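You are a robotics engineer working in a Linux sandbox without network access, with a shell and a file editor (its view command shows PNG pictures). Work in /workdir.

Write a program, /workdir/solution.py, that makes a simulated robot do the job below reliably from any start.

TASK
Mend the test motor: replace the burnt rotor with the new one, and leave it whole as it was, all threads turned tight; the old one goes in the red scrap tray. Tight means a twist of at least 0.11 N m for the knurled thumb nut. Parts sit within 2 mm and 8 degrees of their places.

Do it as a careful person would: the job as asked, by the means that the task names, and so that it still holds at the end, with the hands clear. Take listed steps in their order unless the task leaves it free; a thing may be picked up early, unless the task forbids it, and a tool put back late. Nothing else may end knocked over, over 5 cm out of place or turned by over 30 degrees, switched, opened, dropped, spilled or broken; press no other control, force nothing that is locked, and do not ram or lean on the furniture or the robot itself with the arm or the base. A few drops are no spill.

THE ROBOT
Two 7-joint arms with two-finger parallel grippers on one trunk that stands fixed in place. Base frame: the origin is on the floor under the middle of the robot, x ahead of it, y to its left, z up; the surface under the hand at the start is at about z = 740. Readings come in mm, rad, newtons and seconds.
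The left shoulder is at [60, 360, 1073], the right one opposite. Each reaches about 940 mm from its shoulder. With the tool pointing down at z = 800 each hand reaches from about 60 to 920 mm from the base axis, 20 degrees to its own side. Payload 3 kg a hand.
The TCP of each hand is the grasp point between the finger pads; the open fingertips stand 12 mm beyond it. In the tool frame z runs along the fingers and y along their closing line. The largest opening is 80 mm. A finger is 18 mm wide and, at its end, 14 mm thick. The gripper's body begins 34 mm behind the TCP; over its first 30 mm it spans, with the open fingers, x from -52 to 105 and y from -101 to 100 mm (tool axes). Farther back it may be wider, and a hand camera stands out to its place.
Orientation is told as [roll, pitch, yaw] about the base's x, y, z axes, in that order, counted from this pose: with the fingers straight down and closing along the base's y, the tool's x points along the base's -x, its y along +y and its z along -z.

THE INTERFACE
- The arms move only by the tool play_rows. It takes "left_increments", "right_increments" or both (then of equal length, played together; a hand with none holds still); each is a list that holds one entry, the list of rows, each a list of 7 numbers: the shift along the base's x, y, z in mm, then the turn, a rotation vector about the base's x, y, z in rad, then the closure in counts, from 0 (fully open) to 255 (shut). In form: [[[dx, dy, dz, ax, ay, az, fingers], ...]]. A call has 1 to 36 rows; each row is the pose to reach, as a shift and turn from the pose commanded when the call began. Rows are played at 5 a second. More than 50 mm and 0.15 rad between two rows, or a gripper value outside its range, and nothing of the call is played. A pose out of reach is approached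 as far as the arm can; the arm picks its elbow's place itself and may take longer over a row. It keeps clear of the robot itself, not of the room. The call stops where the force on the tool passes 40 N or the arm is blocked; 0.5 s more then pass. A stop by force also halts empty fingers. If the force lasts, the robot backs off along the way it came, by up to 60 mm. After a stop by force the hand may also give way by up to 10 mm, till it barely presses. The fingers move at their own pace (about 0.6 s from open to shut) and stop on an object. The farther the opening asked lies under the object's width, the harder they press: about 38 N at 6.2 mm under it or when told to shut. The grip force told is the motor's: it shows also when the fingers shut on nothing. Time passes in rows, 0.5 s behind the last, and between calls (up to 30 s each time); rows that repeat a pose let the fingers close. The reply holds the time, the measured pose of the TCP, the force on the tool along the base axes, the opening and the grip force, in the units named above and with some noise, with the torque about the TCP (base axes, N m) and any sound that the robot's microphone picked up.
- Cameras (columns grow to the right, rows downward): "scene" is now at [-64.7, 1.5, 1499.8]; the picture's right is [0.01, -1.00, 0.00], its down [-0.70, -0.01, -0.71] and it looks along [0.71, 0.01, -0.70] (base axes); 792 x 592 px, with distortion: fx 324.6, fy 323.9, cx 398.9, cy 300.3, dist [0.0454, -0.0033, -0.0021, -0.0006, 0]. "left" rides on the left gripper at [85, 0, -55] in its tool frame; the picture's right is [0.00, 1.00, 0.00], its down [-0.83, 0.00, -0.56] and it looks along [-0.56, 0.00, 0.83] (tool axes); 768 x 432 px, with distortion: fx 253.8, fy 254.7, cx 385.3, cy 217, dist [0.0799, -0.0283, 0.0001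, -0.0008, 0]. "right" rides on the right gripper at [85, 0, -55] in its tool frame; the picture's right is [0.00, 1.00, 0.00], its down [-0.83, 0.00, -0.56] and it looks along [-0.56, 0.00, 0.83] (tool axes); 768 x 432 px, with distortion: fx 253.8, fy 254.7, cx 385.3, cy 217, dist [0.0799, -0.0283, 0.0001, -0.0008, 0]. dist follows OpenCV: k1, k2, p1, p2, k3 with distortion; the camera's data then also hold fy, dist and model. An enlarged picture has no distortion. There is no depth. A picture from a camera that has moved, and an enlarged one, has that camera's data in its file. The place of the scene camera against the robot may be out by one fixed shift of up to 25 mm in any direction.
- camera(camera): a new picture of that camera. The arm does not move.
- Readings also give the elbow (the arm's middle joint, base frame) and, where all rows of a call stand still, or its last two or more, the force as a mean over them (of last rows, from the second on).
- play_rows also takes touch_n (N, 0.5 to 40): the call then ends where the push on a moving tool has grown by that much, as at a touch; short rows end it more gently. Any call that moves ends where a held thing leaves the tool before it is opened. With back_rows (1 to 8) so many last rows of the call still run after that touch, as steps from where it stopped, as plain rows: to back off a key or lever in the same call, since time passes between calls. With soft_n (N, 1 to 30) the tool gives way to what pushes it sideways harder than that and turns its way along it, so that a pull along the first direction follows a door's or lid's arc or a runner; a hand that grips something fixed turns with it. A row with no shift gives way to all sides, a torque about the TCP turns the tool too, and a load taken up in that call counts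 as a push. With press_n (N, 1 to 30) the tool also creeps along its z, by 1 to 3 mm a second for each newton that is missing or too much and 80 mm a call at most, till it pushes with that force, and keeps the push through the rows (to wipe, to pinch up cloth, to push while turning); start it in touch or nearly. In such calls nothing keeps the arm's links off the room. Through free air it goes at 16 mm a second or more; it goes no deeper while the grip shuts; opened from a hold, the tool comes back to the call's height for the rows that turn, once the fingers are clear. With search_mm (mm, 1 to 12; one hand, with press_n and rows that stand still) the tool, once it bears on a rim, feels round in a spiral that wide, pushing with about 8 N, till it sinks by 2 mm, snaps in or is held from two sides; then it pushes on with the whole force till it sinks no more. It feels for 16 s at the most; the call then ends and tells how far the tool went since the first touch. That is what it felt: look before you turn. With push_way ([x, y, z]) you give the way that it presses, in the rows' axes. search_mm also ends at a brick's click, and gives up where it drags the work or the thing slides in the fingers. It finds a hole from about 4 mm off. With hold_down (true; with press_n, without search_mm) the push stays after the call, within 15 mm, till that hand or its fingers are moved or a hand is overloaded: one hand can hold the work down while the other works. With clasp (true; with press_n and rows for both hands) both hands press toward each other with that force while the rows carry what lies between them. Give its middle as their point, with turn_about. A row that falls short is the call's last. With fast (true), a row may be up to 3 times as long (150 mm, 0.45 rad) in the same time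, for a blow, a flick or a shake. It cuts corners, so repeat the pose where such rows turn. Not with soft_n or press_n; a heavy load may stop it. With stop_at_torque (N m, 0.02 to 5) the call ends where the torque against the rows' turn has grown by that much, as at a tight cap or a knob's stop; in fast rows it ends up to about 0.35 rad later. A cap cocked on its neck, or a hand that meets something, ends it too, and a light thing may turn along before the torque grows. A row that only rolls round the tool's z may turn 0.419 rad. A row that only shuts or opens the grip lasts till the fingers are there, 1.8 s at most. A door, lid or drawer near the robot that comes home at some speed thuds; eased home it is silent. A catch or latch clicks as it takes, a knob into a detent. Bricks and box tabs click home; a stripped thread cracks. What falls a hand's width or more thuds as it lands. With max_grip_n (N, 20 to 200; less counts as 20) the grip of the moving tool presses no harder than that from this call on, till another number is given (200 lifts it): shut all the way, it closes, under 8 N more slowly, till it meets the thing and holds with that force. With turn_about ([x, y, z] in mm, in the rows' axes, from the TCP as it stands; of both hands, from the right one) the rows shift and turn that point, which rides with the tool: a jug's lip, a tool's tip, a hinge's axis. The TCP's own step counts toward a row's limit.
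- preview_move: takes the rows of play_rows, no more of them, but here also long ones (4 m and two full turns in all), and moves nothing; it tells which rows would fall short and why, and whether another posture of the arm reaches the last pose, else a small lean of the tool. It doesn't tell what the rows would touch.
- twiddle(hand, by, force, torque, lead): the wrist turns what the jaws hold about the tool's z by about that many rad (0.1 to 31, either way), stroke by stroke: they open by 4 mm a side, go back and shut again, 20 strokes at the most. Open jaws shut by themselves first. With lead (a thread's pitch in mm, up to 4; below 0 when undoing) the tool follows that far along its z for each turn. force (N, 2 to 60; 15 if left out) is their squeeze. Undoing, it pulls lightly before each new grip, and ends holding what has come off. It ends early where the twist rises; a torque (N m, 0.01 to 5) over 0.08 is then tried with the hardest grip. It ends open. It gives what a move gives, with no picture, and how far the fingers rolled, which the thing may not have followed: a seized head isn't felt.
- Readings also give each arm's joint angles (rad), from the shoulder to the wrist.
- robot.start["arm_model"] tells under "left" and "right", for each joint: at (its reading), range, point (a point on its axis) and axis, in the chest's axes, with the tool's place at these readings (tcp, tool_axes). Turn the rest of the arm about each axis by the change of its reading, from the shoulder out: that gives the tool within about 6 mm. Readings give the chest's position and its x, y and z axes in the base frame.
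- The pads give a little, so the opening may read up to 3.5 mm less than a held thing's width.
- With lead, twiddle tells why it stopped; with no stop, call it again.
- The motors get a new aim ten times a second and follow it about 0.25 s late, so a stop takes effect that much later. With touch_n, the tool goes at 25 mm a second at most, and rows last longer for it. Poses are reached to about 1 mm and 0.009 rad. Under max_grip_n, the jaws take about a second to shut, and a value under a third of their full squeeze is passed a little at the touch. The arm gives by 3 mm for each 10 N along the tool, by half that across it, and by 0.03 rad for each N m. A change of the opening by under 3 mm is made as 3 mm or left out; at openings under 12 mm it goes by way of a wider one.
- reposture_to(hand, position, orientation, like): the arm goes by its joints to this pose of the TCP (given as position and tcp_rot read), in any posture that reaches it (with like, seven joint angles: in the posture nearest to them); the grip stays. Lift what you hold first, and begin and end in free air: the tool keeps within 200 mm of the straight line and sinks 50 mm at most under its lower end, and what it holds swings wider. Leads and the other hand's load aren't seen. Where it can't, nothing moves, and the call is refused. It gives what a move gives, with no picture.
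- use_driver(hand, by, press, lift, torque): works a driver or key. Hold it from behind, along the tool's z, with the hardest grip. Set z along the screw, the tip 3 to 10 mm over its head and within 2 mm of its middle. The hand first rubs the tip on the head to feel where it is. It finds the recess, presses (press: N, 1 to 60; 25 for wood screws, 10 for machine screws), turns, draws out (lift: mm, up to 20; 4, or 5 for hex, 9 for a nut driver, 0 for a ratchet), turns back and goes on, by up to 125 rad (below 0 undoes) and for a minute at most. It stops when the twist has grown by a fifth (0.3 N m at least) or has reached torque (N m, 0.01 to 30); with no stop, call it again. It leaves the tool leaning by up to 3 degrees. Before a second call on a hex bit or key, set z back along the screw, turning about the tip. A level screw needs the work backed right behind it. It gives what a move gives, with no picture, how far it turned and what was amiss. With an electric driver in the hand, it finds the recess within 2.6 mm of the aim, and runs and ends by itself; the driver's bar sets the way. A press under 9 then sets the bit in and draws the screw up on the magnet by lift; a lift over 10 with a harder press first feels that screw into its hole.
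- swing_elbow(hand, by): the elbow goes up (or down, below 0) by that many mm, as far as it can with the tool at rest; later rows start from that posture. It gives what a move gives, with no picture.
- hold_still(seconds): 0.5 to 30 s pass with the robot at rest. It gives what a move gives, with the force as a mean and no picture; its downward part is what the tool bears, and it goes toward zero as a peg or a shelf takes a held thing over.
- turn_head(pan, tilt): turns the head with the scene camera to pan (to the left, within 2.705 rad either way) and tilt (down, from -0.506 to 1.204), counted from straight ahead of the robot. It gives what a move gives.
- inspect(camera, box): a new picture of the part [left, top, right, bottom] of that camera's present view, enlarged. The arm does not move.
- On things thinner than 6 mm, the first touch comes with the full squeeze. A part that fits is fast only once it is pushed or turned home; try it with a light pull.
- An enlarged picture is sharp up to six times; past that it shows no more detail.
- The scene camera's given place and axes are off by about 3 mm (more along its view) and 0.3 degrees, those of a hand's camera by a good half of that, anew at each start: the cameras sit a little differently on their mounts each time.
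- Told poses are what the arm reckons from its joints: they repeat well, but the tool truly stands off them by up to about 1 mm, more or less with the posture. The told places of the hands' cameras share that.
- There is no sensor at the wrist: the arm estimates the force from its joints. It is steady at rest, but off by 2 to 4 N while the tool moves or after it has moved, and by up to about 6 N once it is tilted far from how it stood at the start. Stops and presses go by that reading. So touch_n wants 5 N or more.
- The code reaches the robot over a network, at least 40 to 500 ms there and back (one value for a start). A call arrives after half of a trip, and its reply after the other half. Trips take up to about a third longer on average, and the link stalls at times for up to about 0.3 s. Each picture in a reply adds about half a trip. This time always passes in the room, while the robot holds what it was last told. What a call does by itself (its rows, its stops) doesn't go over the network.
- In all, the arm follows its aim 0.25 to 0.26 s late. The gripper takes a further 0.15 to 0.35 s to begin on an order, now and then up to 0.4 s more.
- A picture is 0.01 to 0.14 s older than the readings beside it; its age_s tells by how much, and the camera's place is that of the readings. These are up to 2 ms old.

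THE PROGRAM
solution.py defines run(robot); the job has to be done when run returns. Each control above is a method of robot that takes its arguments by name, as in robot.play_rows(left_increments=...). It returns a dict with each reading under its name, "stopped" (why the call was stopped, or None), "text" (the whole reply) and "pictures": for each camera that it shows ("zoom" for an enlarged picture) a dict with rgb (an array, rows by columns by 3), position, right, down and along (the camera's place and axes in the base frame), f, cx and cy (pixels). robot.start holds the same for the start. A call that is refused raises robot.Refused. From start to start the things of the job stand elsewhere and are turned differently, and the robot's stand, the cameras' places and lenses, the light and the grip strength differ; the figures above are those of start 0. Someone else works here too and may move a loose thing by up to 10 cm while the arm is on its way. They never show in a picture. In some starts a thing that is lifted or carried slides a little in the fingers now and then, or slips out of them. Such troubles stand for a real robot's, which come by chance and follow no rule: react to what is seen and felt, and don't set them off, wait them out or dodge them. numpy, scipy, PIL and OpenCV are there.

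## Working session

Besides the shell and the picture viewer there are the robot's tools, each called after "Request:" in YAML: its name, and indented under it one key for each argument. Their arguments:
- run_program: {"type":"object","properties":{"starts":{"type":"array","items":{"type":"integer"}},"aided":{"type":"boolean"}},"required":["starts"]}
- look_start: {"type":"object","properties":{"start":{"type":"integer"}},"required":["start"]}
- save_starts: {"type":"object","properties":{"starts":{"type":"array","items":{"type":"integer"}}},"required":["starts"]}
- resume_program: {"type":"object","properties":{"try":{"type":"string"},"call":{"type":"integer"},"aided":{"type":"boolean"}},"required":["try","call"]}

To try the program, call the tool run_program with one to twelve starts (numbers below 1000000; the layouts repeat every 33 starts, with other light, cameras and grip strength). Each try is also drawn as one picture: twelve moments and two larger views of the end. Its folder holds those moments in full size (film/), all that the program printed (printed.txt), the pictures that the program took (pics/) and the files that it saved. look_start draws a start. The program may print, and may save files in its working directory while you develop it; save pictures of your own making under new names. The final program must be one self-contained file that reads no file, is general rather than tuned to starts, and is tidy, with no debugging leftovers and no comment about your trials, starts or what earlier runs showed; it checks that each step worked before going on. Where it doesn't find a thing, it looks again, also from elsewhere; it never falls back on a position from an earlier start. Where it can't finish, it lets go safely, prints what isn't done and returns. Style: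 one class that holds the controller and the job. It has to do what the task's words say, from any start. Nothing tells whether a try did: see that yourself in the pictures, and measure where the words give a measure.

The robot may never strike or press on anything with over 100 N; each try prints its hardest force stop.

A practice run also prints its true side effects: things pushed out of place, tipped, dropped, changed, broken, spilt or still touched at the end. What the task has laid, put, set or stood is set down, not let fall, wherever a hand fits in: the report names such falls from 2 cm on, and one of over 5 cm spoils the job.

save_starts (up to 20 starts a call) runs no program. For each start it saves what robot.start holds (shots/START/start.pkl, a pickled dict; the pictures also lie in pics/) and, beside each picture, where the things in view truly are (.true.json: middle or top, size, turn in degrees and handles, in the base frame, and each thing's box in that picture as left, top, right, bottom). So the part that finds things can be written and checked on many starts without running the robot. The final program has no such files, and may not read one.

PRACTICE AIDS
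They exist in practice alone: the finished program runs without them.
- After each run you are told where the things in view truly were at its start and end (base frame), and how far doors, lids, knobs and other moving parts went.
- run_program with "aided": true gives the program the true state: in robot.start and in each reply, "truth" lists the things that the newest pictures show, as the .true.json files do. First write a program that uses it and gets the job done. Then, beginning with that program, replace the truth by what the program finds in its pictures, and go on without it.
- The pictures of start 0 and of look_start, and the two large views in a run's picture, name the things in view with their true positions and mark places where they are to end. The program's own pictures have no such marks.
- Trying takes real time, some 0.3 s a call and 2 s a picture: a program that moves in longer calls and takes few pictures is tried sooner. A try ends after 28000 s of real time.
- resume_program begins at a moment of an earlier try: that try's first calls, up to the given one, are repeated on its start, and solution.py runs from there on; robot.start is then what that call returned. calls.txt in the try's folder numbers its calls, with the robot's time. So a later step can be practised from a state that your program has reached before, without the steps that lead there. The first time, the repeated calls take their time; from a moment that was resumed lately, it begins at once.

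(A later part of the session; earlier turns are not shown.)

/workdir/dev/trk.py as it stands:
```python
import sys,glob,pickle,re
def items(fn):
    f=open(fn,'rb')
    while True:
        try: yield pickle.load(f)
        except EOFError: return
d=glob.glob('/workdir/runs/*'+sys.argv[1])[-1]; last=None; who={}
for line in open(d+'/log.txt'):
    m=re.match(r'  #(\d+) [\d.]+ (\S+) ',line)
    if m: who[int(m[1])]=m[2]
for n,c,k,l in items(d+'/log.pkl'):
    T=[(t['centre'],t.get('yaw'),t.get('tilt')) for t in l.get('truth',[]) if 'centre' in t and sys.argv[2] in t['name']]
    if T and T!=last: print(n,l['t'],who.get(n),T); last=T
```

```bash
cd /workdir/dev; cat ../runs/040_*/log.txt | grep -v '^  fit' | grep -o "\[['\"].*" | sed 's/[0-9.]\+/N/g' | cut -c1-150 | sort | uniq -c | sort -rn | head -20; grep -v '^  fit\|pic v' ../runs/040_start170/log.txt | awk '/== .* install bridge/{f=1} /straighten stator/{f=0} f' | cut -c1-120 | head -70; python3 trk.py 040_start170 "bearing bridge" | cut -c1-100
```

```text
     57 ['right hand out of reach, approached as far as the arm can: row N']
     39 ['left hand out of reach, approached as far as the arm can: row N']
     24 ['fingers rolled: -N', 'strokes: N', 'stopped: it has come off its thread and is still held']
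      3 ["stopped in row N (right hand): the force on the tool changed by as much as was asked; the commanded pose now lies on the row's line, as far along as
      2 ['stopped in row N (right hand): the held thing left the tool; the commanded pose is now the measured one']
      2 ['heard: thud', 'stopped in row N (right hand): the held thing left the tool; the commanded pose is now the measured one']
      1 ['stopped in row N (left hand): the held thing left the tool; the commanded pose is now the measured one']
      1 ["stopped in row N (left hand): the force on the tool changed by as much as was asked; the commanded pose now lies on the row's line, as far along as 
== 338.4 install bridge cpu 33
 pick right bridge cost 0.0 [0. 0. 0.] [ 0.  0. -1.]
  #150 339.9 travel<approach r swing_elbow [714.6, 38.4, 872.7] [0.004, -0.799, 1.44] F [0.0, -0.7, 0.1] w 25.5 0.1 q2 0
  #151 342.8 travel<approach r 10 [809.7, -180.1, 821.5] [0.004, 0.002, 1.576] F [0.1, -0.3, 0.7] w 35.7 0.0 q2 -0.175 q
!! TROUBLE the bridge is not where it was
  #153 345.4 travel<lookout r 7 [773.8, -116.4, 940.1] [0.0, 0.347, 2.094] F [0.8, -0.2, 0.4] w 35.7 0.0 q2 -0.264 q6 -1
  #155 347.3 travel<lookout r 5 [725.3, -34.0, 940.1] [-0.001, 0.696, 2.094] F [0.9, -0.7, -0.3] w 35.7 0.1 q2 -0.431 q6
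  #157 351.6 travel<lookout r swing_elbow [725.5, -34.1, 940.3] [0.0, 0.7, 2.096] F [0.5, -1.3, 0.9] w 35.7 0.0 q2 -0.19
  #158 354.0 travel<lookout r 9 [722.4, -175.7, 871.9] [0.0, 0.0, 1.571] F [0.7, 0.3, -0.1] w 35.7 0.1 q2 0.009 q6 -1.29
== 354.0 install bridge cpu 41
 pick right bridge cost 2.0 [  0.01   0.   -34.  ] [-0.  0.  1.]
  #160 387.6 travel<approach r 14 [720.7, -179.3, 827.0] [0.0, 0.0, -3.123] F [-0.2, -1.8, 1.7] w 61.6 0.1 q2 0.281 q6 -
  #162 389.1 pick<pick r 1 [720.2, -179.1, 806.9] [0.0, 0.0, -3.123] F [0.7, -0.1, 1.2] w 61.6 0.0 q2 0.274 q6 -2.726 
  #163 391.2 feel<pick r 7 [720.0, -178.6, 775.5] [0.0, 0.0, -3.131] F [0.5, 0.5, 0.6] w 61.6 0.1 q2 0.26 q6 -2.709 
  #164 392.8 jaws<shut r 1 [720.0, -179.0, 775.3] [0.0, 0.0, -3.133] F [0.7, 0.4, 1.1] w 48.3 45.7 q2 0.26 q6 -2.709 
  #165 394.2 pick<pick r 4 [719.7, -178.6, 805.1] [0.0, 0.0, -3.133] F [0.7, -1.3, 0.0] w 48.3 45.6 q2 0.278 q6 -2.714 
  #166 399.0 travel<approach r 21 [689.6, -209.7, 806.9] [0.002, 0.003, 0.53] F [0.8, -0.4, -0.3] w 48.3 45.6 q2 -0.229 
  #167 399.8 travel<approach r 1 [689.9, -210.6, 807.1] [0.0, 0.004, 0.524] F [0.3, -1.0, -0.4] w 48.3 45.6 q2 -0.23 q6 
  #169 401.3 set_down<take r 2 [690.9, -209.1, 787.8] [0.0, 0.004, 0.524] F [0.1, -0.5, 1.7] w 48.3 46.3 q2 -0.218 q6 -0
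  #170 402.8 feel<set_down r 5 [690.8, -209.5, 775.5] [0.0, 0.004, 0.524] F [0.1, -1.3, 3.9] w 48.3 45.2 q2 -0.211 q6 -0
  #171 404.0 jaws<release r 1 [690.8, -209.5, 774.3] [0.0, 0.004, 0.524] F [0.2, -0.7, 1.5] w 61.9 0.0 q2 -0.209 q6 -0.4
  #172 405.3 release<set_down r 4 [690.7, -209.5, 824.4] [0.0, 0.004, 0.524] F [-0.2, -1.1, 0.3] w 61.9 0.0 q2 -0.23 q6 
 pick right bridge cost 2.0 [  3.92   0.   -32.98] [-0.49  0.    0.87]
  #174 430.9 travel<approach r 21 [710.6, -198.7, 820.3] [0.236, -0.344, 3.035] F [-0.5, 0.0, 0.3] w 61.9 0.1 q2 0.197 q
  #175 432.6 travel<approach r 6 [714.5, -195.8, 818.6] [0.002, -0.508, -2.615] F [-1.1, -0.4, 1.2] w 61.9 0.1 q2 0.276 
  #177 434.2 pick<pick r 1 [702.8, -201.8, 801.2] [0.004, -0.51, -2.616] F [-0.2, 0.1, -0.2] w 61.9 0.1 q2 0.278 q6 -3.2
  #178 436.0 feel<pick r 6 [690.7, -209.0, 774.9] [0.004, -0.51, -2.616] F [0.0, 0.8, 1.5] w 61.9 0.1 q2 0.278 q6 -3.234
  #179 437.6 jaws<shut r 1 [690.7, -209.0, 774.9] [0.004, -0.508, -2.616] F [0.2, 0.1, 1.7] w 48.3 46.0 q2 0.278 q6 -3.2
  #180 439.0 pick<pick r 4 [690.7, -209.3, 805.0] [0.004, -0.508, -2.616] F [0.7, -0.4, -0.2] w 48.3 46.0 q2 0.288 q6 -3
  #181 443.9 travel<approach r 21 [691.1, -231.3, 849.7] [0.679, -0.634, 0.836] F [1.0, -0.9, -0.5] w 48.3 45.7 q2 0.213
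  #182 448.6 travel<approach r 21 [691.3, -252.0, 850.1] [0.639, 0.925, -1.688] F [0.9, -1.4, -1.1] w 48.3 45.5 q2 0.377
  #183 450.8 travel<approach r 7 [691.2, -256.0, 792.6] [0.002, 1.0, -2.618] F [1.1, -0.5, -0.6] w 48.3 46.3 q2 0.349 q6
  #185 452.3 set_down<take r 2 [693.1, -256.2, 774.4] [-0.002, 0.995, -2.628] F [1.2, -1.7, 0.6] w 48.3 45.7 q2 0.33 q6 
  #186 453.8 feel<set_down r 5 [693.1, -256.2, 761.6] [-0.003, 0.995, -2.63] F [2.6, -2.0, 1.4] w 48.3 45.6 q2 0.319 q6 
  #187 455.0 jaws<release r 1 [692.9, -256.2, 760.7] [-0.003, 0.995, -2.63] F [1.9, -1.4, 2.6] w 62.3 0.1 q2 0.318 q6 0.
  #188 456.3 release<set_down r 4 [656.4, -276.7, 788.1] [-0.005, 0.995, -2.632] F [2.8, -1.2, -0.5] w 62.3 0.1 q2 0.333
 pick right bridge cost 2.0 [ 11.1    0.   -22.48] [-0.82  0.   -0.57]
  #190 465.6 travel<approach r 21 [680.1, -262.3, 849.8] [1.106, -0.424, -0.068] F [0.1, -2.1, -0.5] w 62.3 0.1 q2 0.147
  #191 470.4 travel<approach r 21 [710.6, -246.2, 849.9] [-0.131, -0.461, 3.133] F [-0.7, -0.5, 1.7] w 62.3 0.1 q2 0.11 
  #192 472.4 travel<approach r 7 [717.0, -241.0, 805.2] [-0.002, -0.463, -2.614] F [0.4, -0.2, 1.8] w 62.3 0.1 q2 0.106 
  #194 473.8 pick<pick r 1 [707.9, -246.7, 788.1] [-0.002, -0.461, -2.615] F [-0.2, -0.6, 0.9] w 62.3 0.0 q2 0.106 q6 -3
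  #195 475.8 feel<pick r 7 [697.1, -253.3, 760.6] [-0.003, -0.463, -2.615] F [0.8, -0.7, 0.4] w 62.3 0.1 q2 0.106 q6 -3.
  #196 477.6 jaws<shut r 1 [697.1, -253.7, 760.6] [-0.002, -0.463, -2.609] F [0.5, -1.5, 1.4] w 48.3 46.0 q2 0.106 q6 -3
  #197 479.1 pick<pick r 4 [696.7, -253.5, 790.7] [0.0, -0.463, -2.611] F [0.0, 0.7, -0.4] w 48.3 45.4 q2 0.084 q6 -3.36
  #198 484.1 travel<approach r 21 [737.7, -203.3, 929.7] [0.0, 0.848, 2.62] F [0.4, -1.2, 1.9] w 48.3 45.7 q2 -0.415 q6 
  #199 485.9 travel<approach r 6 [738.7, -202.9, 786.3] [0.002, 0.85, 2.622] F [1.4, -1.2, 0.9] w 48.3 46.1 q2 -0.476 q6
  #201 487.3 set_down<take r 2 [738.6, -203.7, 767.6] [-0.003, 0.887, 2.615] F [0.3, -1.3, 0.7] w 48.3 46.0 q2 -0.503 q6
  #202 488.9 feel<set_down r 5 [739.4, -203.8, 754.5] [-0.002, 0.888, 2.616] F [1.9, -0.3, 3.1] w 48.3 46.0 q2 -0.499 q6
  #203 490.0 jaws<release r 1 [739.3, -203.3, 754.4] [0.0, 0.888, 2.618] F [1.4, -0.8, 4.8] w 62.3 0.2 q2 -0.499 q6 -0.7
  #204 491.3 release<set_down r 4 [719.7, -193.6, 754.4] [0.0, 0.89, 2.618] F [5.1, -2.2, 4.5] w 62.3 0.0 q2 -0.506 q6 -
  #205 492.7 release<set_down r 4 [685.3, -173.4, 784.9] [-0.002, 0.888, 2.616] F [2.3, -0.9, 0.0] w 62.3 0.0 q2 -0.506 
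 pick right bridge cost 0.6 [-0.   -1.53 -0.3 ] [ 0.    0.38 -0.92]
  #207 494.8 travel<approach r swing_elbow [685.4, -173.4, 785.3] [0.0, 0.888, 2.615] F [0.2, -0.9, 1.0] w 62.3 0.0 q2 -
  #208 499.1 travel<approach r 17 [757.2, -190.7, 817.0] [0.002, 0.393, 1.05] F [0.8, 0.0, 1.2] w 36.5 0.1 q2 0.157 q6 -
  #210 500.4 pick<pick r 1 [753.2, -196.5, 798.0] [0.0, 0.393, 1.052] F [0.4, -0.6, 0.9] w 36.5 0.0 q2 0.154 q6 -0.586 
  #211 502.2 feel<pick r 6 [748.3, -206.8, 770.6] [0.002, 0.393, 1.052] F [-0.4, 0.1, 2.2] w 36.5 0.0 q2 0.145 q6 -0.579
  #212 503.4 jaws<shut r 1 [748.2, -206.6, 770.7] [0.002, 0.393, 1.052] F [-0.5, 0.2, 2.1] w 23.6 46.2 q2 0.145 q6 -0.57
  #213 504.7 pick<pick r 4 [748.0, -206.6, 800.4] [0.002, 0.393, 1.052] F [0.4, 0.1, -0.6] w 23.6 45.9 q2 0.15 q6 -0.586
  #214 509.6 travel<approach r 21 [727.1, 7.6, 929.8] [0.091, 0.204, -0.876] F [-0.8, -0.8, 0.2] w 23.6 45.3 q2 0.115 q6
  #215 511.6 travel<approach r 7 [719.4, 79.1, 886.4] [0.004, 0.391, -1.558] F [0.4, -1.4, 1.2] w 23.6 45.5 q2 0.089 q6 
  #216 512.3 feel<line_up r 1 [719.5, 79.2, 886.3] [0.004, 0.389, -1.558] F [0.2, -1.1, 1.3] w 23.6 46.1 q2 0.089 q6 1.8
  #218 514.9 feel<line_up r 6 [719.2, 79.8, 861.7] [0.001, 0.513, -1.566] F [1.0, -1.6, 0.7] w 23.6 46.2 q2 0.176 q6 1.7
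  #220 516.4 line_up<enter r 1 [719.8, 78.1, 860.5] [-0.005, 0.494, -1.567] F [0.5, -0.4, 0.3] w 23.6 46.6 q2 0.162 q6 1
  #221 517.4 feel<enter r 2 [719.6, 78.1, 856.3] [-0.005, 0.494, -1.567] F [0.1, -1.0, 0.4] w 23.6 45.9 q2 0.162 q6 1.75
  #222 519.9 feel<enter r 10 [719.4, 78.0, 846.5] [-0.005, 0.494, -1.567] F [0.1, -0.8, 0.0] w 23.6 46.0 q2 0.164 q6 1.7
  #223 522.5 press<install r 10 [720.4, 78.0, 842.4] [-0.004, 0.492, -1.567] F [-1.6, -2.2, 7.5] w 23.6 45.9 q2 0.162 q6
  #224 523.8 jaws<release r 1 [720.3, 77.9, 842.4] [-0.005, 0.494, -1.567] F [-0.6, -1.6, 1.5] w 35.7 0.0 q2 0.164 q6 1.
  #225 525.2 release<install r 4 [719.8, 54.1, 881.9] [-0.002, 0.494, -1.568] F [-0.5, -0.7, 0.0] w 35.7 0.1 q2 0.164 q6
1 1.2 rise [([720.0, 80.0, 827.0], 90.0, 0)]
23 58.1 twist<stroke [([720.0, 80.0, 827.0], 90.0, 1)]
26 67.3 twist<stroke [([721.0, 80.0, 827.0], 90.0, 1)]
27 68.9 stroke<stroke [([720.0, 80.0, 827.0], 90.0, 1)]
32 86.0 twist<stroke [([721.0, 80.0, 827.0], 90.0, 1)]
33 87.6 stroke<stroke [([720.0, 80.0, 827.0], 90.0, 1)]
35 95.5 twist<stroke [([721.0, 80.0, 828.0], 90.0, 1)]
36 96.8 stroke<stroke [([720.0, 80.0, 827.0], 90.0, 1)]
54 139.6 twist<stroke [([720.0, 80.0, 827.0], 90.0, 0)]
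57 148.8 twist<stroke [([721.0, 80.0, 827.0], 90.0, 0)]
58 150.2 stroke<stroke [([720.0, 80.0, 827.0], 90.0, 0)]
60 157.9 twist<stroke [([721.0, 81.0, 827.0], 90.0, 0)]
61 159.4 stroke<stroke [([720.0, 81.0, 827.0], 90.0, 0)]
66 176.4 twist<stroke [([721.0, 81.0, 827.0], 90.0, 0)]
76 211.4 unscrew<_run_code [([720.0, 81.0, 827.0], 90.0, 0)]
91 236.9 pick<pick [([720.0, 81.0, 871.0], 90.0, 0)]
92 241.4 travel<approach [([810.0, -180.0, 787.0], 90.0, 0)]
94 242.8 set_down<put_aside [([810.0, -180.0, 769.0], 90.0, 1)]
95 244.3 feel<set_down [([811.0, -180.0, 758.0], 90.0, 0)]
96 245.4 jaws<release [([811.0, -181.0, 757.0], 90.0, 0)]
151 342.8 travel<approach [([730.0, -179.0, 757.0], 91.0, 180)]
153 345.4 travel<lookout [([721.0, -179.0, 757.0], 90.0, 180)]
165 394.2 pick<pick [([721.0, -179.0, 787.0], 90.0, 180)]
166 399.0 travel<approach [([689.0, -210.0, 789.0], -60.0, 180)]
167 399.8 travel<approach [([689.0, -211.0, 789.0], -60.0, 180)]
169 401.3 set_down<take [([690.0, -210.0, 770.0], -60.0, 180)]
170 402.8 feel<set_down [([690.0, -210.0, 757.0], -60.0, 180)]
179 437.6 jaws<shut [([689.0, -210.0, 757.0], -60.0, 180)]
180 439.0 pick<pick [([690.0, -210.0, 788.0], -60.0, 180)]
181 443.9 travel<approach [([685.0, -223.0, 835.0], 163.0, 147)]
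182 448.6 travel<approach [([703.0, -238.0, 848.0], -37.0, 92)]
183 450.8 travel<approach [([706.0, -247.0, 790.0], -60.0, 94)]
185 452.3 set_down<take [([708.0, -248.0, 772.0], -60.0, 94)]
186 453.8 feel<set_down [([708.0, -248.0, 759.0], -60.0, 94)]
187 455.0 jaws<release [([706.0, -249.0, 751.0], -60.0, 83)]
197 479.1 pick<pick [([705.0, -249.0, 781.0], -60.0, 83)]
198 484.1 travel<approach [([748.0, -209.0, 937.0], -120.0, 8)]
199 485.9 travel<approach [([749.0, -209.0, 794.0], -120.0, 8)]
201 487.3 set_down<take [([749.0, -210.0, 775.0], -120.0, 6)]
202 488.9 feel<set_down [([749.0, -210.0, 762.0], -120.0, 6)]
203 490.0 jaws<release [([749.0, -210.0, 758.0], -120.0, 6)]
204 491.3 release<set_down [([747.0, -209.0, 757.0], -120.0, 0)]
213 504.7 pick<pick [([747.0, -209.0, 787.0], -120.0, 0)]
214 509.6 travel<approach [([728.0, 8.0, 916.0], 127.0, 12)]
215 511.6 travel<approach [([720.0, 81.0, 873.0], 90.0, 0)]
218 514.9 feel<line_up [([719.0, 84.0, 849.0], 90.0, 7)]
220 516.4 line_up<enter [([720.0, 82.0, 848.0], 90.0, 6)]
221 517.4 feel<enter [([720.0, 82.0, 843.0], 90.0, 6)]
222 519.9 feel<enter [([720.0, 82.0, 833.0], 90.0, 6)]
223 522.5 press<install [([720.0, 82.0, 829.0], 90.0, 6)]
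224 523.8 jaws<release [([720.0, 81.0, 827.0], 90.0, 0)]
244 557.3 press<start_thread [([721.0, 81.0, 827.0], 90.0, 0)]
255 583.8 twist<stroke [([721.0, 81.0, 827.0], 90.0, 1)]
256 585.1 stroke<stroke [([720.0, 81.0, 827.0], 90.0, 0)]
261 602.5 twist<stroke [([721.0, 81.0, 827.0], 90.0, 0)]
262 604.0 stroke<stroke [([720.0, 81.0, 827.0], 90.0, 0)]
264 611.9 twist<stroke [([721.0, 81.0, 827.0], 90.0, 0)]
265 613.5 stroke<stroke [([720.0, 81.0, 827.0], 90.0, 0)]
267 621.3 twist<stroke [([721.0, 81.0, 827.0], 90.0, 0)]
268 622.7 stroke<stroke [([720.0, 81.0, 827.0], 90.0, 0)]
270 630.4 twist<stroke [([721.0, 81.0, 827.0], 90.0, 0)]
271 631.9 stroke<stroke [([720.0, 81.0, 827.0], 90.0, 0)]
276 644.4 twist<stroke [([720.0, 81.0, 827.0], 90.0, 1)]
282 654.6 twist<stroke [([720.0, 81.0, 828.0], 90.0, 1)]
310 697.2 press<start_thread [([720.0, 81.0, 828.0], 90.0, 2)]
330 752.2 twist<stroke [([720.0, 81.0, 828.0], 90.0, 1)]
334 762.8 stroke<stroke [([720.0, 81.0, 827.0], 90.0, 1)]
336 770.5 twist<stroke [([720.0, 80.0, 827.0], 90.0, 1)]
337 772.0 stroke<stroke [([720.0, 80.0, 827.0], 90.0, 0)]
339 777.7 twist<stroke [([719.0, 80.0, 827.0], 89.0, 0)]
```

```bash
cd /workdir/dev; ls; ls src bak; wc -l src/*.py; cat mk.sh; ls ../runs | tail -5
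```

```text
an1.py
badmap.py
bak
bg.py
bq.py
cat.py
dbg.py
dbg_old.py
dropmap.py
e1.py
e10.py
e11.py
e12.py
e2.py
e3.py
e4.py
e5.py
e6.py
e7.py
e8.py
e9.py
ed.py
fake.py
geo.py
ins.py
kin0.py
kin1.py
land.py
lg.sh
lu.py
lu2.py
lu3.py
lu4.py
lu5.py
lu6.py
lu7.py
merr.py
mf.py
mf2.py
mf3.py
mf4.py
mk.sh
mkbad.py
mkres.py
ms.py
ms2.py
off.py
old
qd.py
rep.py
slips.py
sp.py
sp2.py
src
st.py
stt.py
stt2.py
sv.py
sw1.py
sy.py
t1.py
t10.py
t11.py
t12.py
t13.py
t14.py
t15.py
t2.py
t3.py
t4.py
t5.py
t6.py
t7.py
t8.py
t9.py
trk.py
tw.py
viz.py
xlib.py
bak:
src1
src_019
src_026
src_028
src_030
src_031
src_033b
src_035
src_036
src_037
src_038
src_040

src:
a_head.py
b_parts.py
b_sight.py
c_motion.py
d_look.py
e_handle.py
  161 src/a_head.py
  205 src/b_parts.py
  250 src/b_sight.py
  280 src/c_motion.py
  228 src/d_look.py
  601 src/e_handle.py
 1725 total
#!/bin/bash
cd /workdir/dev; cat src/*.py dbg.py "$@" > /workdir/solution.py
040_start172
040_start173
040_start174
040_start175
040_start176
```

```bash
cd /workdir/dev; cat src/a_head.py src/b_parts.py
```

```text
"""Mend the test motor: change its burnt rotor for the new one and close it up again.

Lengths are in mm and angles in rad, in the robot's base frame. A pose is a pair (p, R).
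Things are found by fitting their shapes to the pictures of the hand cameras. A step that goes
wrong raises RuntimeError; it is taken up again once all that was lost has been found.
"""
from types import SimpleNamespace

import cv2
import numpy as np
from scipy.spatial.transform import Rotation

HANDS = ("left", "right")
SIDE = {"left": 1, "right": -1}
TABLE = 740.0
UP = np.array([0.0, 0.0, 1.0])
EYE = np.eye(3)
DOWN = np.diag([-1.0, 1.0, -1.0])
FLIP = np.diag([-1.0, -1.0, 1.0])
AHEAD = np.array([750.0, 0.0, TABLE])
REST_POSE = {hand: (np.array([600.0, 440.0 * SIDE[hand], 1080.0]), DOWN) for hand in HANDS}
SURVEY_POSE = {hand: (np.array([585.0, 170.0 * SIDE[hand], 1080.0]), DOWN) for hand in HANDS}


# ---- Geometry

def unit(v):
    v = np.asarray(v, float)
    return v / np.linalg.norm(v, axis=-1, keepdims=True)


def turn(rotvec):
    return Rotation.from_rotvec(rotvec).as_matrix()


def rotvec(R):
    return Rotation.from_matrix(R).as_rotvec()


def wrap(angle):
    return (angle + np.pi) % (2 * np.pi) - np.pi


def level(angle):
    return np.stack([np.cos(angle), np.sin(angle), np.zeros_like(angle)], -1)


def swing(a, b):
    """The rotation vector that takes one direction to another by the shortest way."""
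    axis = np.cross(a, b)
    size = np.linalg.norm(axis)
    return axis * np.arctan2(size, a @ b) / max(size, 1e-9)


def upright(yaw):
    """The tool pointing down."""
    return turn(UP * yaw) @ DOWN


def slanted(azimuth, tilt):
    """The tool coming in from the side of the azimuth, with its camera on that side."""
    return turn(UP * azimuth) @ turn([0, tilt, 0]) @ FLIP @ DOWN


def compose(a, b):
    return a[0] + a[1] @ b[0], a[1] @ b[1]


def stacked(poses):
    """Many poses as one pair of arrays."""
    return tuple(map(np.array, zip(*poses)))


def inverse(pose):
    return -pose[1].T @ pose[0], pose[1].T


def raised(pose, by):
    return pose[0] + UP * by, pose[1]


def backed(pose, by):
    return pose[0] - pose[1][..., 2] * by, pose[1]


def apart(a, b):
    """The distance between two poses and the angle between their z axes."""
    return np.linalg.norm(a[0] - b[0]), np.linalg.norm(swing(a[1][:, 2], b[1][:, 2]))


def line(start, end, step=40.0):
    """Poses from start to end, one row apart."""
    shift, spin = end[0] - start[0], rotvec(end[1] @ start[1].T)
    count = int(max(np.linalg.norm(shift) / step, np.linalg.norm(spin) / 0.14)) + 1
    return [(start[0] + shift * f, turn(spin * f) @ start[1]) for f in np.arange(1, count + 1) / count]


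def boxes(*corners):
    """Boxes from pairs of opposite corners; the rows of one are middle, half sizes and three axes."""
    low, high = np.array(corners, float).transpose(1, 0, 2)
    return np.array([[(a + b) / 2, np.abs(b - a) / 2, *EYE] for a, b in zip(low, high)])


def placed(shape, p, R):
    """The boxes of a shape at one pose or at many."""
    out = np.einsum("...ij,bkj->...bki", R, shape)
    out[..., 0, :] += np.asarray(p)[..., None, :]
    out[..., 1, :] = shape[:, 1]
    return out


def heights(b):
    """The lowest and the highest z of each box."""
    half = (np.abs(b[..., 2:, 2]) * b[..., 1, :]).sum(-1)
    return b[..., 0, 2] - half, b[..., 0, 2] + half


def box_gap(a, b):
    """The widest gap along a separating axis between each box of a and each of b; rough from 20 mm on."""
    axes = b[:, 2:].reshape(-1, 3).T
    reach = (np.abs(a[..., 2:, :] @ axes) * a[..., 1, :, None]).sum(-2) + b[:, 1].ravel()
    gaps = np.abs(a[..., 0, :] @ axes - (b[:, 2:] @ b[:, 0, :, None]).ravel()) - reach
    gaps = gaps.reshape(*a.shape[:-2], len(b), 3).max(-1)
    close = np.nonzero(gaps < 20)
    a, b = a[close[:-1]], b[close[-1]]
    axes = np.concatenate([a[:, 2:], np.cross(a[:, 2:, None], b[:, None, 2:]).reshape(-1, 9, 3)], 1)
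    size = np.linalg.norm(axes, axis=-1)
    reach = sum(np.abs(axes @ box[:, 2:].swapaxes(1, 2)) @ box[:, 1, :, None] for box in (a, b))
    gap = (np.abs(axes @ (b[:, 0] - a[:, 0])[..., None]) - reach)[..., 0]
    gaps[close] = np.maximum(gaps[close], np.where(size > 1e-3, gap / np.maximum(size, 1e-3), -np.inf).max(-1))
    return gaps


def point_gap(p, b):
    """The signed distance from each point to each box."""
    along = p @ b[:, 2:].reshape(-1, 3).T - (b[:, 2:] @ b[:, 0, :, None]).ravel()
    d = np.abs(along).reshape(*p.shape[:-1], len(b), 3) - b[:, 1]
    return np.linalg.norm(np.maximum(d, 0), axis=-1) + np.minimum(d.max(-1), 0)


# ---- The robot's shape

def hand_boxes(opening):
    """The hand with its camera and, after these, the fingers, in the tool frame."""
    return boxes(((-24, -101, -60), (24, 101, -34)), ((-33, -101, -126), (33, 101, -60)),
                 ((-52, -25, -100), (-20, 25, -45)), ((62, -22, -85), (105, 22, -34)), ((20, -10, -105), (80, 10, -50)),
                 *[((-wide, side * opening / 2, back), (wide, side * (opening / 2 + thick), front)) for side in (-1, 1)
                   for wide, thick, back, front in ((9, 14, -8, 12), (10, 21, -20, -8), (11, 27, -34, -20))])


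def headroom_lacking(opening, p, R, floor=TABLE):
    """How much higher each pose of the tool has to be for the hand to clear the table and the fingers a floor."""
    low = heights(placed(hand_boxes(opening), p, R))[0]
    return np.maximum(np.maximum(TABLE + 4 - low[:, :5].min(1), np.maximum(floor, TABLE) + 1.5 - low[:, 5:].min(1)), 0)


# Balls round the right arm: the joint each follows, its place from the wrist with all joints at zero, its radius.
LINKS = np.array([(3, 82, 0, -384, 72), (3, 40, 0, -330, 62), (4, 0, 0, -265, 57), (4, 0, 10, -210, 56),
                  (4, 0, 45, -160, 48), (4, 0, 70, -120, 42), (4, 0, 85, -80, 40), (4, 0, 85, -40, 45),
                  (4, 0, 80, 0, 52), (5, 0, 10, 0, 56), (5, -44, 0, -10, 55), (5, -88, 0, -45, 48),
                  (5, -88, 0, 20, 48), (6, -88, 0, 70, 47), (6, -148, 0, 85, 30), (6, -28, 0, 85, 30)])


# ---- The things

# Bright metal looks pale where it faces up; elsewhere it mirrors what is round it.
MAT, RED, COPPER, BRASS, PALE, DARK, STEEL, PRINT, ANY, BRIGHT = range(10)


def block(colour, low, high, R=EYE):
    """A convex piece is a colour, a lower and an upper ring of corners, and the box round them."""
    ring = [(low[0], low[1]), (high[0], low[1]), (high[0], high[1]), (low[0], high[1])]
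    rings = np.array([[(*corner, z) for corner in ring] for z in (low[2], high[2])], float)
    return moved([(colour, rings, boxes((low, high))[0])], (0, 0, 0), R)


def disc(colour, low, high, radius, upper_radius=None, at=(0, 0)):
    ring = level(np.arange(20) * np.pi / 10)
    rings = np.array([ring * r * 1.008 + (*at, z) for z, r in ((low, radius), (high, upper_radius or radius))])
    return [(colour, rings, boxes((rings.min((0, 1)), rings.max((0, 1))))[0])]


def moved(pieces, p, R=EYE):
    return [(colour, rings @ R.T + p, placed(box[None], p, R)[0]) for colour, rings, box in pieces]


def paired(pieces):
    return pieces + moved(pieces, (0, 0, 0), FLIP)


def solid(pieces):
    """The faces, edges and boxes of a thing that is made of convex pieces."""
    normals, corners, ends, sides, sharp, first = [], [], [], [], [], []
    for _, (low, high), _ in pieces:
        n, start = len(low), len(normals)
        first.append(start)
        floor = unit(np.cross(low[2] - low[0], low[1] - low[0]))
        normals += [*unit(np.cross(np.roll(low, -1, 0) - low, high - low)), floor, -floor]
        corners += [*low, low[0], high[0]]
        for i in range(n):
            ends += [(low[i - 1], low[i]), (high[i - 1], high[i]), (low[i], high[i])]
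            sides += [(start + (i - 1) % n, start + other) for other in (n, n + 1, i)]
            sharp += [True, True, n == 4]
    return SimpleNamespace(normals=np.array(normals), offsets=np.multiply(normals, corners).sum(1), first=first,
                           ends=np.array(ends), sides=np.array(sides), sharp=np.array(sharp),
                           colours=np.array([piece[0] for piece in pieces]),
                           boxes=np.array([piece[2] for piece in pieces]),
                           radius=np.linalg.norm(ends, axis=-1).max())


def rotor(winding):
    return (disc(STEEL, -42, 54.3, 2.3) + disc(PALE, -31.2, -25, 5) + disc(winding, -25, -22.5, 5, 11)
            + disc(winding, -22.5, -16.3, 11, 13.3) + disc(STEEL, -16.3, 16.3, 14)
            + disc(winding, 16.3, 23.3, 13.3, 11.2) + disc(winding, 23.3, 26.2, 11.2, 5) + disc(winding, 26.2, 39.5, 7))


def foot(shape, R):
    """How high a shape's origin stands when it rests on a flat top with these axes."""
    return -(shape.ends @ R[2]).min()


def grip(p, R, width, cost=0.0, skew=np.zeros(3)):
    """The tool's pose in a part's frame as the fingers come, turned by a skew, and once they have squared the part
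    between them. Parts are fitted with the grips that cost less than 1."""
    p, angle = np.array(p, float), np.linalg.norm(skew)
    opening = width / np.cos(angle) + 18 * np.tan(angle) + (9 if angle else 12)
    return SimpleNamespace(pose=(p, turn(skew) @ R), shut=(p, R), skewed=bool(angle), width=width, opening=opening,
                           cost=cost + bool(angle) + 3 * angle)


def pinch(point, back, azimuth, tilt, roll, width, cost, skew=np.zeros(3)):
    """A grip that comes at a point from the side of the azimuth, with the TCP so far short of it."""
    R = slanted(azimuth, tilt) @ turn(UP * roll)
    return grip(point - R[:, 2] * back, R, width, cost, skew)


def by_the_legs(side, tilt, roll, skew=np.zeros(3)):
    """A grip across the bridge's legs; a steep one stays farther out, so as to pass the plate."""
    return pinch((4.5 * np.cos(side), 0, -27) if tilt < 1 else (0, 0, -26), 8, side, tilt, roll, 50, 2, skew)


def skews(axes, *angles):
    return [np.zeros(3)] + [EYE[axis] * angle * way for axis in axes for angle in angles for way in (1, -1)]


def usable(name, grips):
    """Those of the grips in which the part is in the way of neither hand nor fingers, the cheapest first."""
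    def gap(grip):
        return box_gap(placed(hand_boxes(grip.width + 4), *grip.shut), SHAPES[name].boxes).min()

    return sorted((grip for grip in grips if gap(grip) > 0.2), key=lambda grip: grip.cost)


# Each thing's frame has z up as it stands in use. The studs lie along the motor's y.
STUD, PITCH, THREAD = 33.0, 0.8, 4.9
TIGHT = 0.11
STROKE = 5.2
# The height of the TCP over a tight nut's middle at which turning fingers pass over the bearing and the shaft.
TURNING = 12.0
LEAD = PITCH * STROKE / (2 * np.pi)
# The angle by which a nut turns from the start of its thread to its seat.
TURNS = 2 * np.pi * THREAD / PITCH
NUTS = ("left nut", "right nut")
BIG_THINGS = ("leaflet", "tray", "holder")
SEATS = {"burnt rotor": (0, 0, 52.3), "new rotor": (0, 0, 52.3), "bridge": (0, 0, 102),
         "left nut": (0, STUD, 108.5), "right nut": (0, -STUD, 108.5)}
LYING = turn([0, -np.pi / 2, 0])
PIECES = {
    "table": block(MAT, (0, -560, -40), (1090, 560, 0)) + block(ANY, (0, -1500, -40), (1800, 1500, -0.1)),
    "leaflet": (block(PRINT, (-3, -210, 0), (0, 210, 306), turn([0, -0.518, 0]))
                + block(PRINT, (-193, -210, 0), (-151, 210, 255))),
    "tray": (block(RED, (-65, -80, 0), (65, 80, 3))
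             + paired(block(RED, (60, -80, 0), (65, 80, 40)) + block(RED, (-65, 75, 0), (65, 80, 40))
                      + block(RED, (60, -86, 35), (71, 86, 40)) + block(RED, (-71, 75, 35), (71, 86, 40)))),
    "holder": block(PALE, (-30, -35, 0), (30, 35, 16)) + disc(DARK, 15, 16.1, 3),
    "frame": (block(PALE, (-47.5, -61, 0), (47.5, 61, 8))
              + paired(block(BRASS, (16, -48, 8), (22, 48, 16)) + block(BRASS, (-22, 42, 8), (22, 48, 16)))
              + block(PALE, (-14, -41, 8), (14, 41, 16)) + block(STEEL, (-10, -28, 16), (10, 28, 32))
              + paired(disc(STEEL, 16, 99, 2.4, at=(0, STUD)) + disc(PALE, 99, 105.8, 2.5, at=(0, STUD))
                       + disc(PALE, 105.8, 107, 2.5, 1.4, (0, STUD)))),
    "stator": (disc(DARK, 32, 70, 24.8) + disc(DARK, 69, 70.1, 16)
               + paired(moved(disc(COPPER, -10.5, 10.5, 3.3), (20.5, 0, 75.5), turn([np.pi / 2, 0, 0])))),
    "bridge": (block(BRIGHT, (-12, -41, -8), (12, 41, 0)) + disc(COPPER, 0, 3, 8) + disc(STEEL, 2, 3.1, 2.7)
               + paired(block(BRIGHT, (-8, 18, -32), (8, 25, -8)) + disc(STEEL, -8.1, 0.1, 3.1, at=(0, STUD)))),
    "burnt rotor": rotor(DARK),
    "new rotor": rotor(COPPER),
    **{nut: disc(BRASS, -3.5, 6.5, 9) + disc(BRASS, -6.5, -3.5, 5.5) + disc(ANY, -6.55, 6.55, 2.8)
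       for nut in NUTS},
}
PIECES["motor"] = PIECES["frame"] + PIECES["stator"]
PIECES["whole"] = PIECES["motor"] + [piece for name in ("bridge", *NUTS) for piece in moved(PIECES[name], SEATS[name])]
SHAPES = {name: solid(pieces) for name, pieces in PIECES.items()}
# The colour by which each thing is picked out.
KEYS = {"leaflet": PRINT, "tray": RED, "whole": BRASS, "holder": PALE, "bridge": PALE,
        "burnt rotor": DARK, "new rotor": COPPER, **{nut: BRASS for nut in NUTS}}
# Heights over the seat at which each kind of part is clear of the motor, and is about to enter it.
LIFTS = {"nut": (25, 12), "rotor": (115, 62), "bridge": (45, 20)}
# The height at which a part that misses its way in stands on a rim, and the shifts with which it is tried again.
RIMS = {"rotor": 33, "bridge": 13}
NUDGES = ((0, 0), (1.5, 0), (-1.5, 0), (0, 1.5), (0, -1.5))
# How much higher than meant each kind of part may be gripped.
RISES = {"nut": 9, "rotor": 9, "bridge": 7}
# Shifts and turns by which a part may slide between the pads, in the tool frame.
SLIDES = [(np.array([x, 0, z]) * way, turn([0, angle * way, 0]))
          for x, z, angle in ((7, 0, 0), (14, 0, 0), (0, 7, 0), (0, 0, 0.25)) for way in (1, -1)]
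# Turns that leave each kind of part as it is.
SAME = {"nut": turn(np.outer(np.arange(24) * np.pi / 12, UP)), "rotor": turn(np.outer(np.arange(48) * np.pi / 24, UP)),
        "bridge": EYE[None]}
QUARTER, ROLLS = np.pi / 2, (0, np.pi)
GRIPS = {
    "nut": [grip((0, 0, 8.5), DOWN, 18)]
    + [pinch((0, 0, 1.5), 5, 0, tilt, roll, 18, 1) for tilt in np.arange(1, 19) * np.pi / 18 for roll in ROLLS]
    + [pinch((0, 0, 0), 5, 0, QUARTER, roll + QUARTER, 13, 3) for roll in ROLLS],
    "rotor": [grip((2, 0, 44), slanted(0, np.pi / 4), 14)] + usable("new rotor", [
        pinch((0, 0, z), 0, 0, QUARTER + tilt, roll, width, 1 + abs(z) / 15 + 2 * abs(tilt), skew)
        for z, width in ((0, 28), (10, 28), (-10, 28), (39, 14), (-42, 5), (50, 5)) for roll in ROLLS
        for skew in skews([0], 0.2, 0.4, 0.6) for tilt in (0, 0.25, -0.25, 0.5, -0.5, 0.8, -0.8)]),
    "bridge": usable("bridge", [
        pinch((0, y, -4), 4, QUARTER, tilt, roll, 24, 3 * abs(np.sin(tilt / 2)) + abs(y) / 10, skew)
        for y in (0, 15, -15, 28, -28) for tilt in np.arange(-7, 9) * np.pi / 8 for roll in ROLLS
        for skew in skews([1], 0.3) + skews([2], 0.3, 0.6)[1:]])
    + [by_the_legs(side, tilt, roll, skew) for side in ROLLS for tilt in [0.97, *np.arange(1.27, 3.2, 0.17)]
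       for roll in ROLLS for skew in skews([0, 2], 0.3)]
    + [pinch((0, y, -2.5), 4, side + tilt, QUARTER, roll + QUARTER, width, 3, skew)
       for y, width in ((0, 11), (36, 8), (-36, 8)) for side in ROLLS for tilt in (0, 0.3, -0.3, 0.6, -0.6)
       for roll in ROLLS for skew in skews([0], 0.3, 0.6) + skews([1], 0.3)[1:]],
}
# The ways each kind of part lies on a flat top, each with a grip that takes it on towards the first of them.
RESTS = {"nut": [(EYE, GRIPS["nut"][0]), (LYING, pinch((0, 0, 1.5), 5, 0, 0.7, 0, 18, 1)),
                 (DOWN, pinch((0, 0, 1.5), 5, 0, 2.27, 0, 18, 1))],
         "rotor": [(LYING, GRIPS["rotor"][0])],
         "bridge": [(EYE, GRIPS["bridge"][0])]
         + [(turn([0, -1.43 * np.cos(side), 0]), by_the_legs(side, 0.97, np.pi)) for side in ROLLS]
         + [(DOWN, by_the_legs(0, 2.63, np.pi))]}
# A rotor that has fallen may also stand propped against something.
PROPPED = turn([[0, -0.8, 0], [0, -2.35, 0]])
# By how much each kind of part may lie off its rests.
ROCKING = {"nut": 0.04, "rotor": 0.04, "bridge": 0.005}
# How far each kind of part may lean when it is let go, and still falls into its rest.
LEANS = {"nut": (0, 0.35, -0.35), "rotor": (0, 0.3, 0.5), "bridge": (0, 0.2, -0.2)}
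# The tool's orientations for sweeping with a fingertip.
SWEEPING = np.array([turn(UP * yaw) @ turn([sideways, forward, 0]) @ DOWN for sideways in (0, 0.15, -0.15, 0.35, -0.35)
                     for forward in (0, 0.15, -0.15, 0.3, -0.3, 0.5, -0.5, 0.75, -0.75, 1, -1)
                     for yaw in np.arange(24) * np.pi / 12])


def kind(name):
    return name.split()[-1]


def squared(name, pose):
    """A part's pose as seen, less what can't be seen well: a slight lean, and a round part's roll."""
    p, R = pose
    axis = UP * np.sign(R[2, 2]) if abs(R[2, 2]) > 0.99 else R[:, 2]
    if kind(name) == "bridge":
        return p, turn(swing(R[:, 2], axis)) @ R
    x = unit(UP - axis * axis[2] + [1e-6, 0, 0])
    return p, np.column_stack([x, np.cross(axis, x), axis])


def leaned(name, poses):
    """The poses in which a part may be let go to come to rest in one of the given ones.
    The bridge may lean less on its narrow legs than on its side."""
    leans = np.multiply(LEANS[kind(name)], 0.6 if name == "bridge" and poses[0][1][2, 2] > 0.9 else 1)
    return [(p + UP * (foot(SHAPES[name], R @ tip) - foot(SHAPES[name], R)), R @ tip)
            for tip in turn(np.outer(leans, [0, 1, 0])) for p, R in poses]
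```

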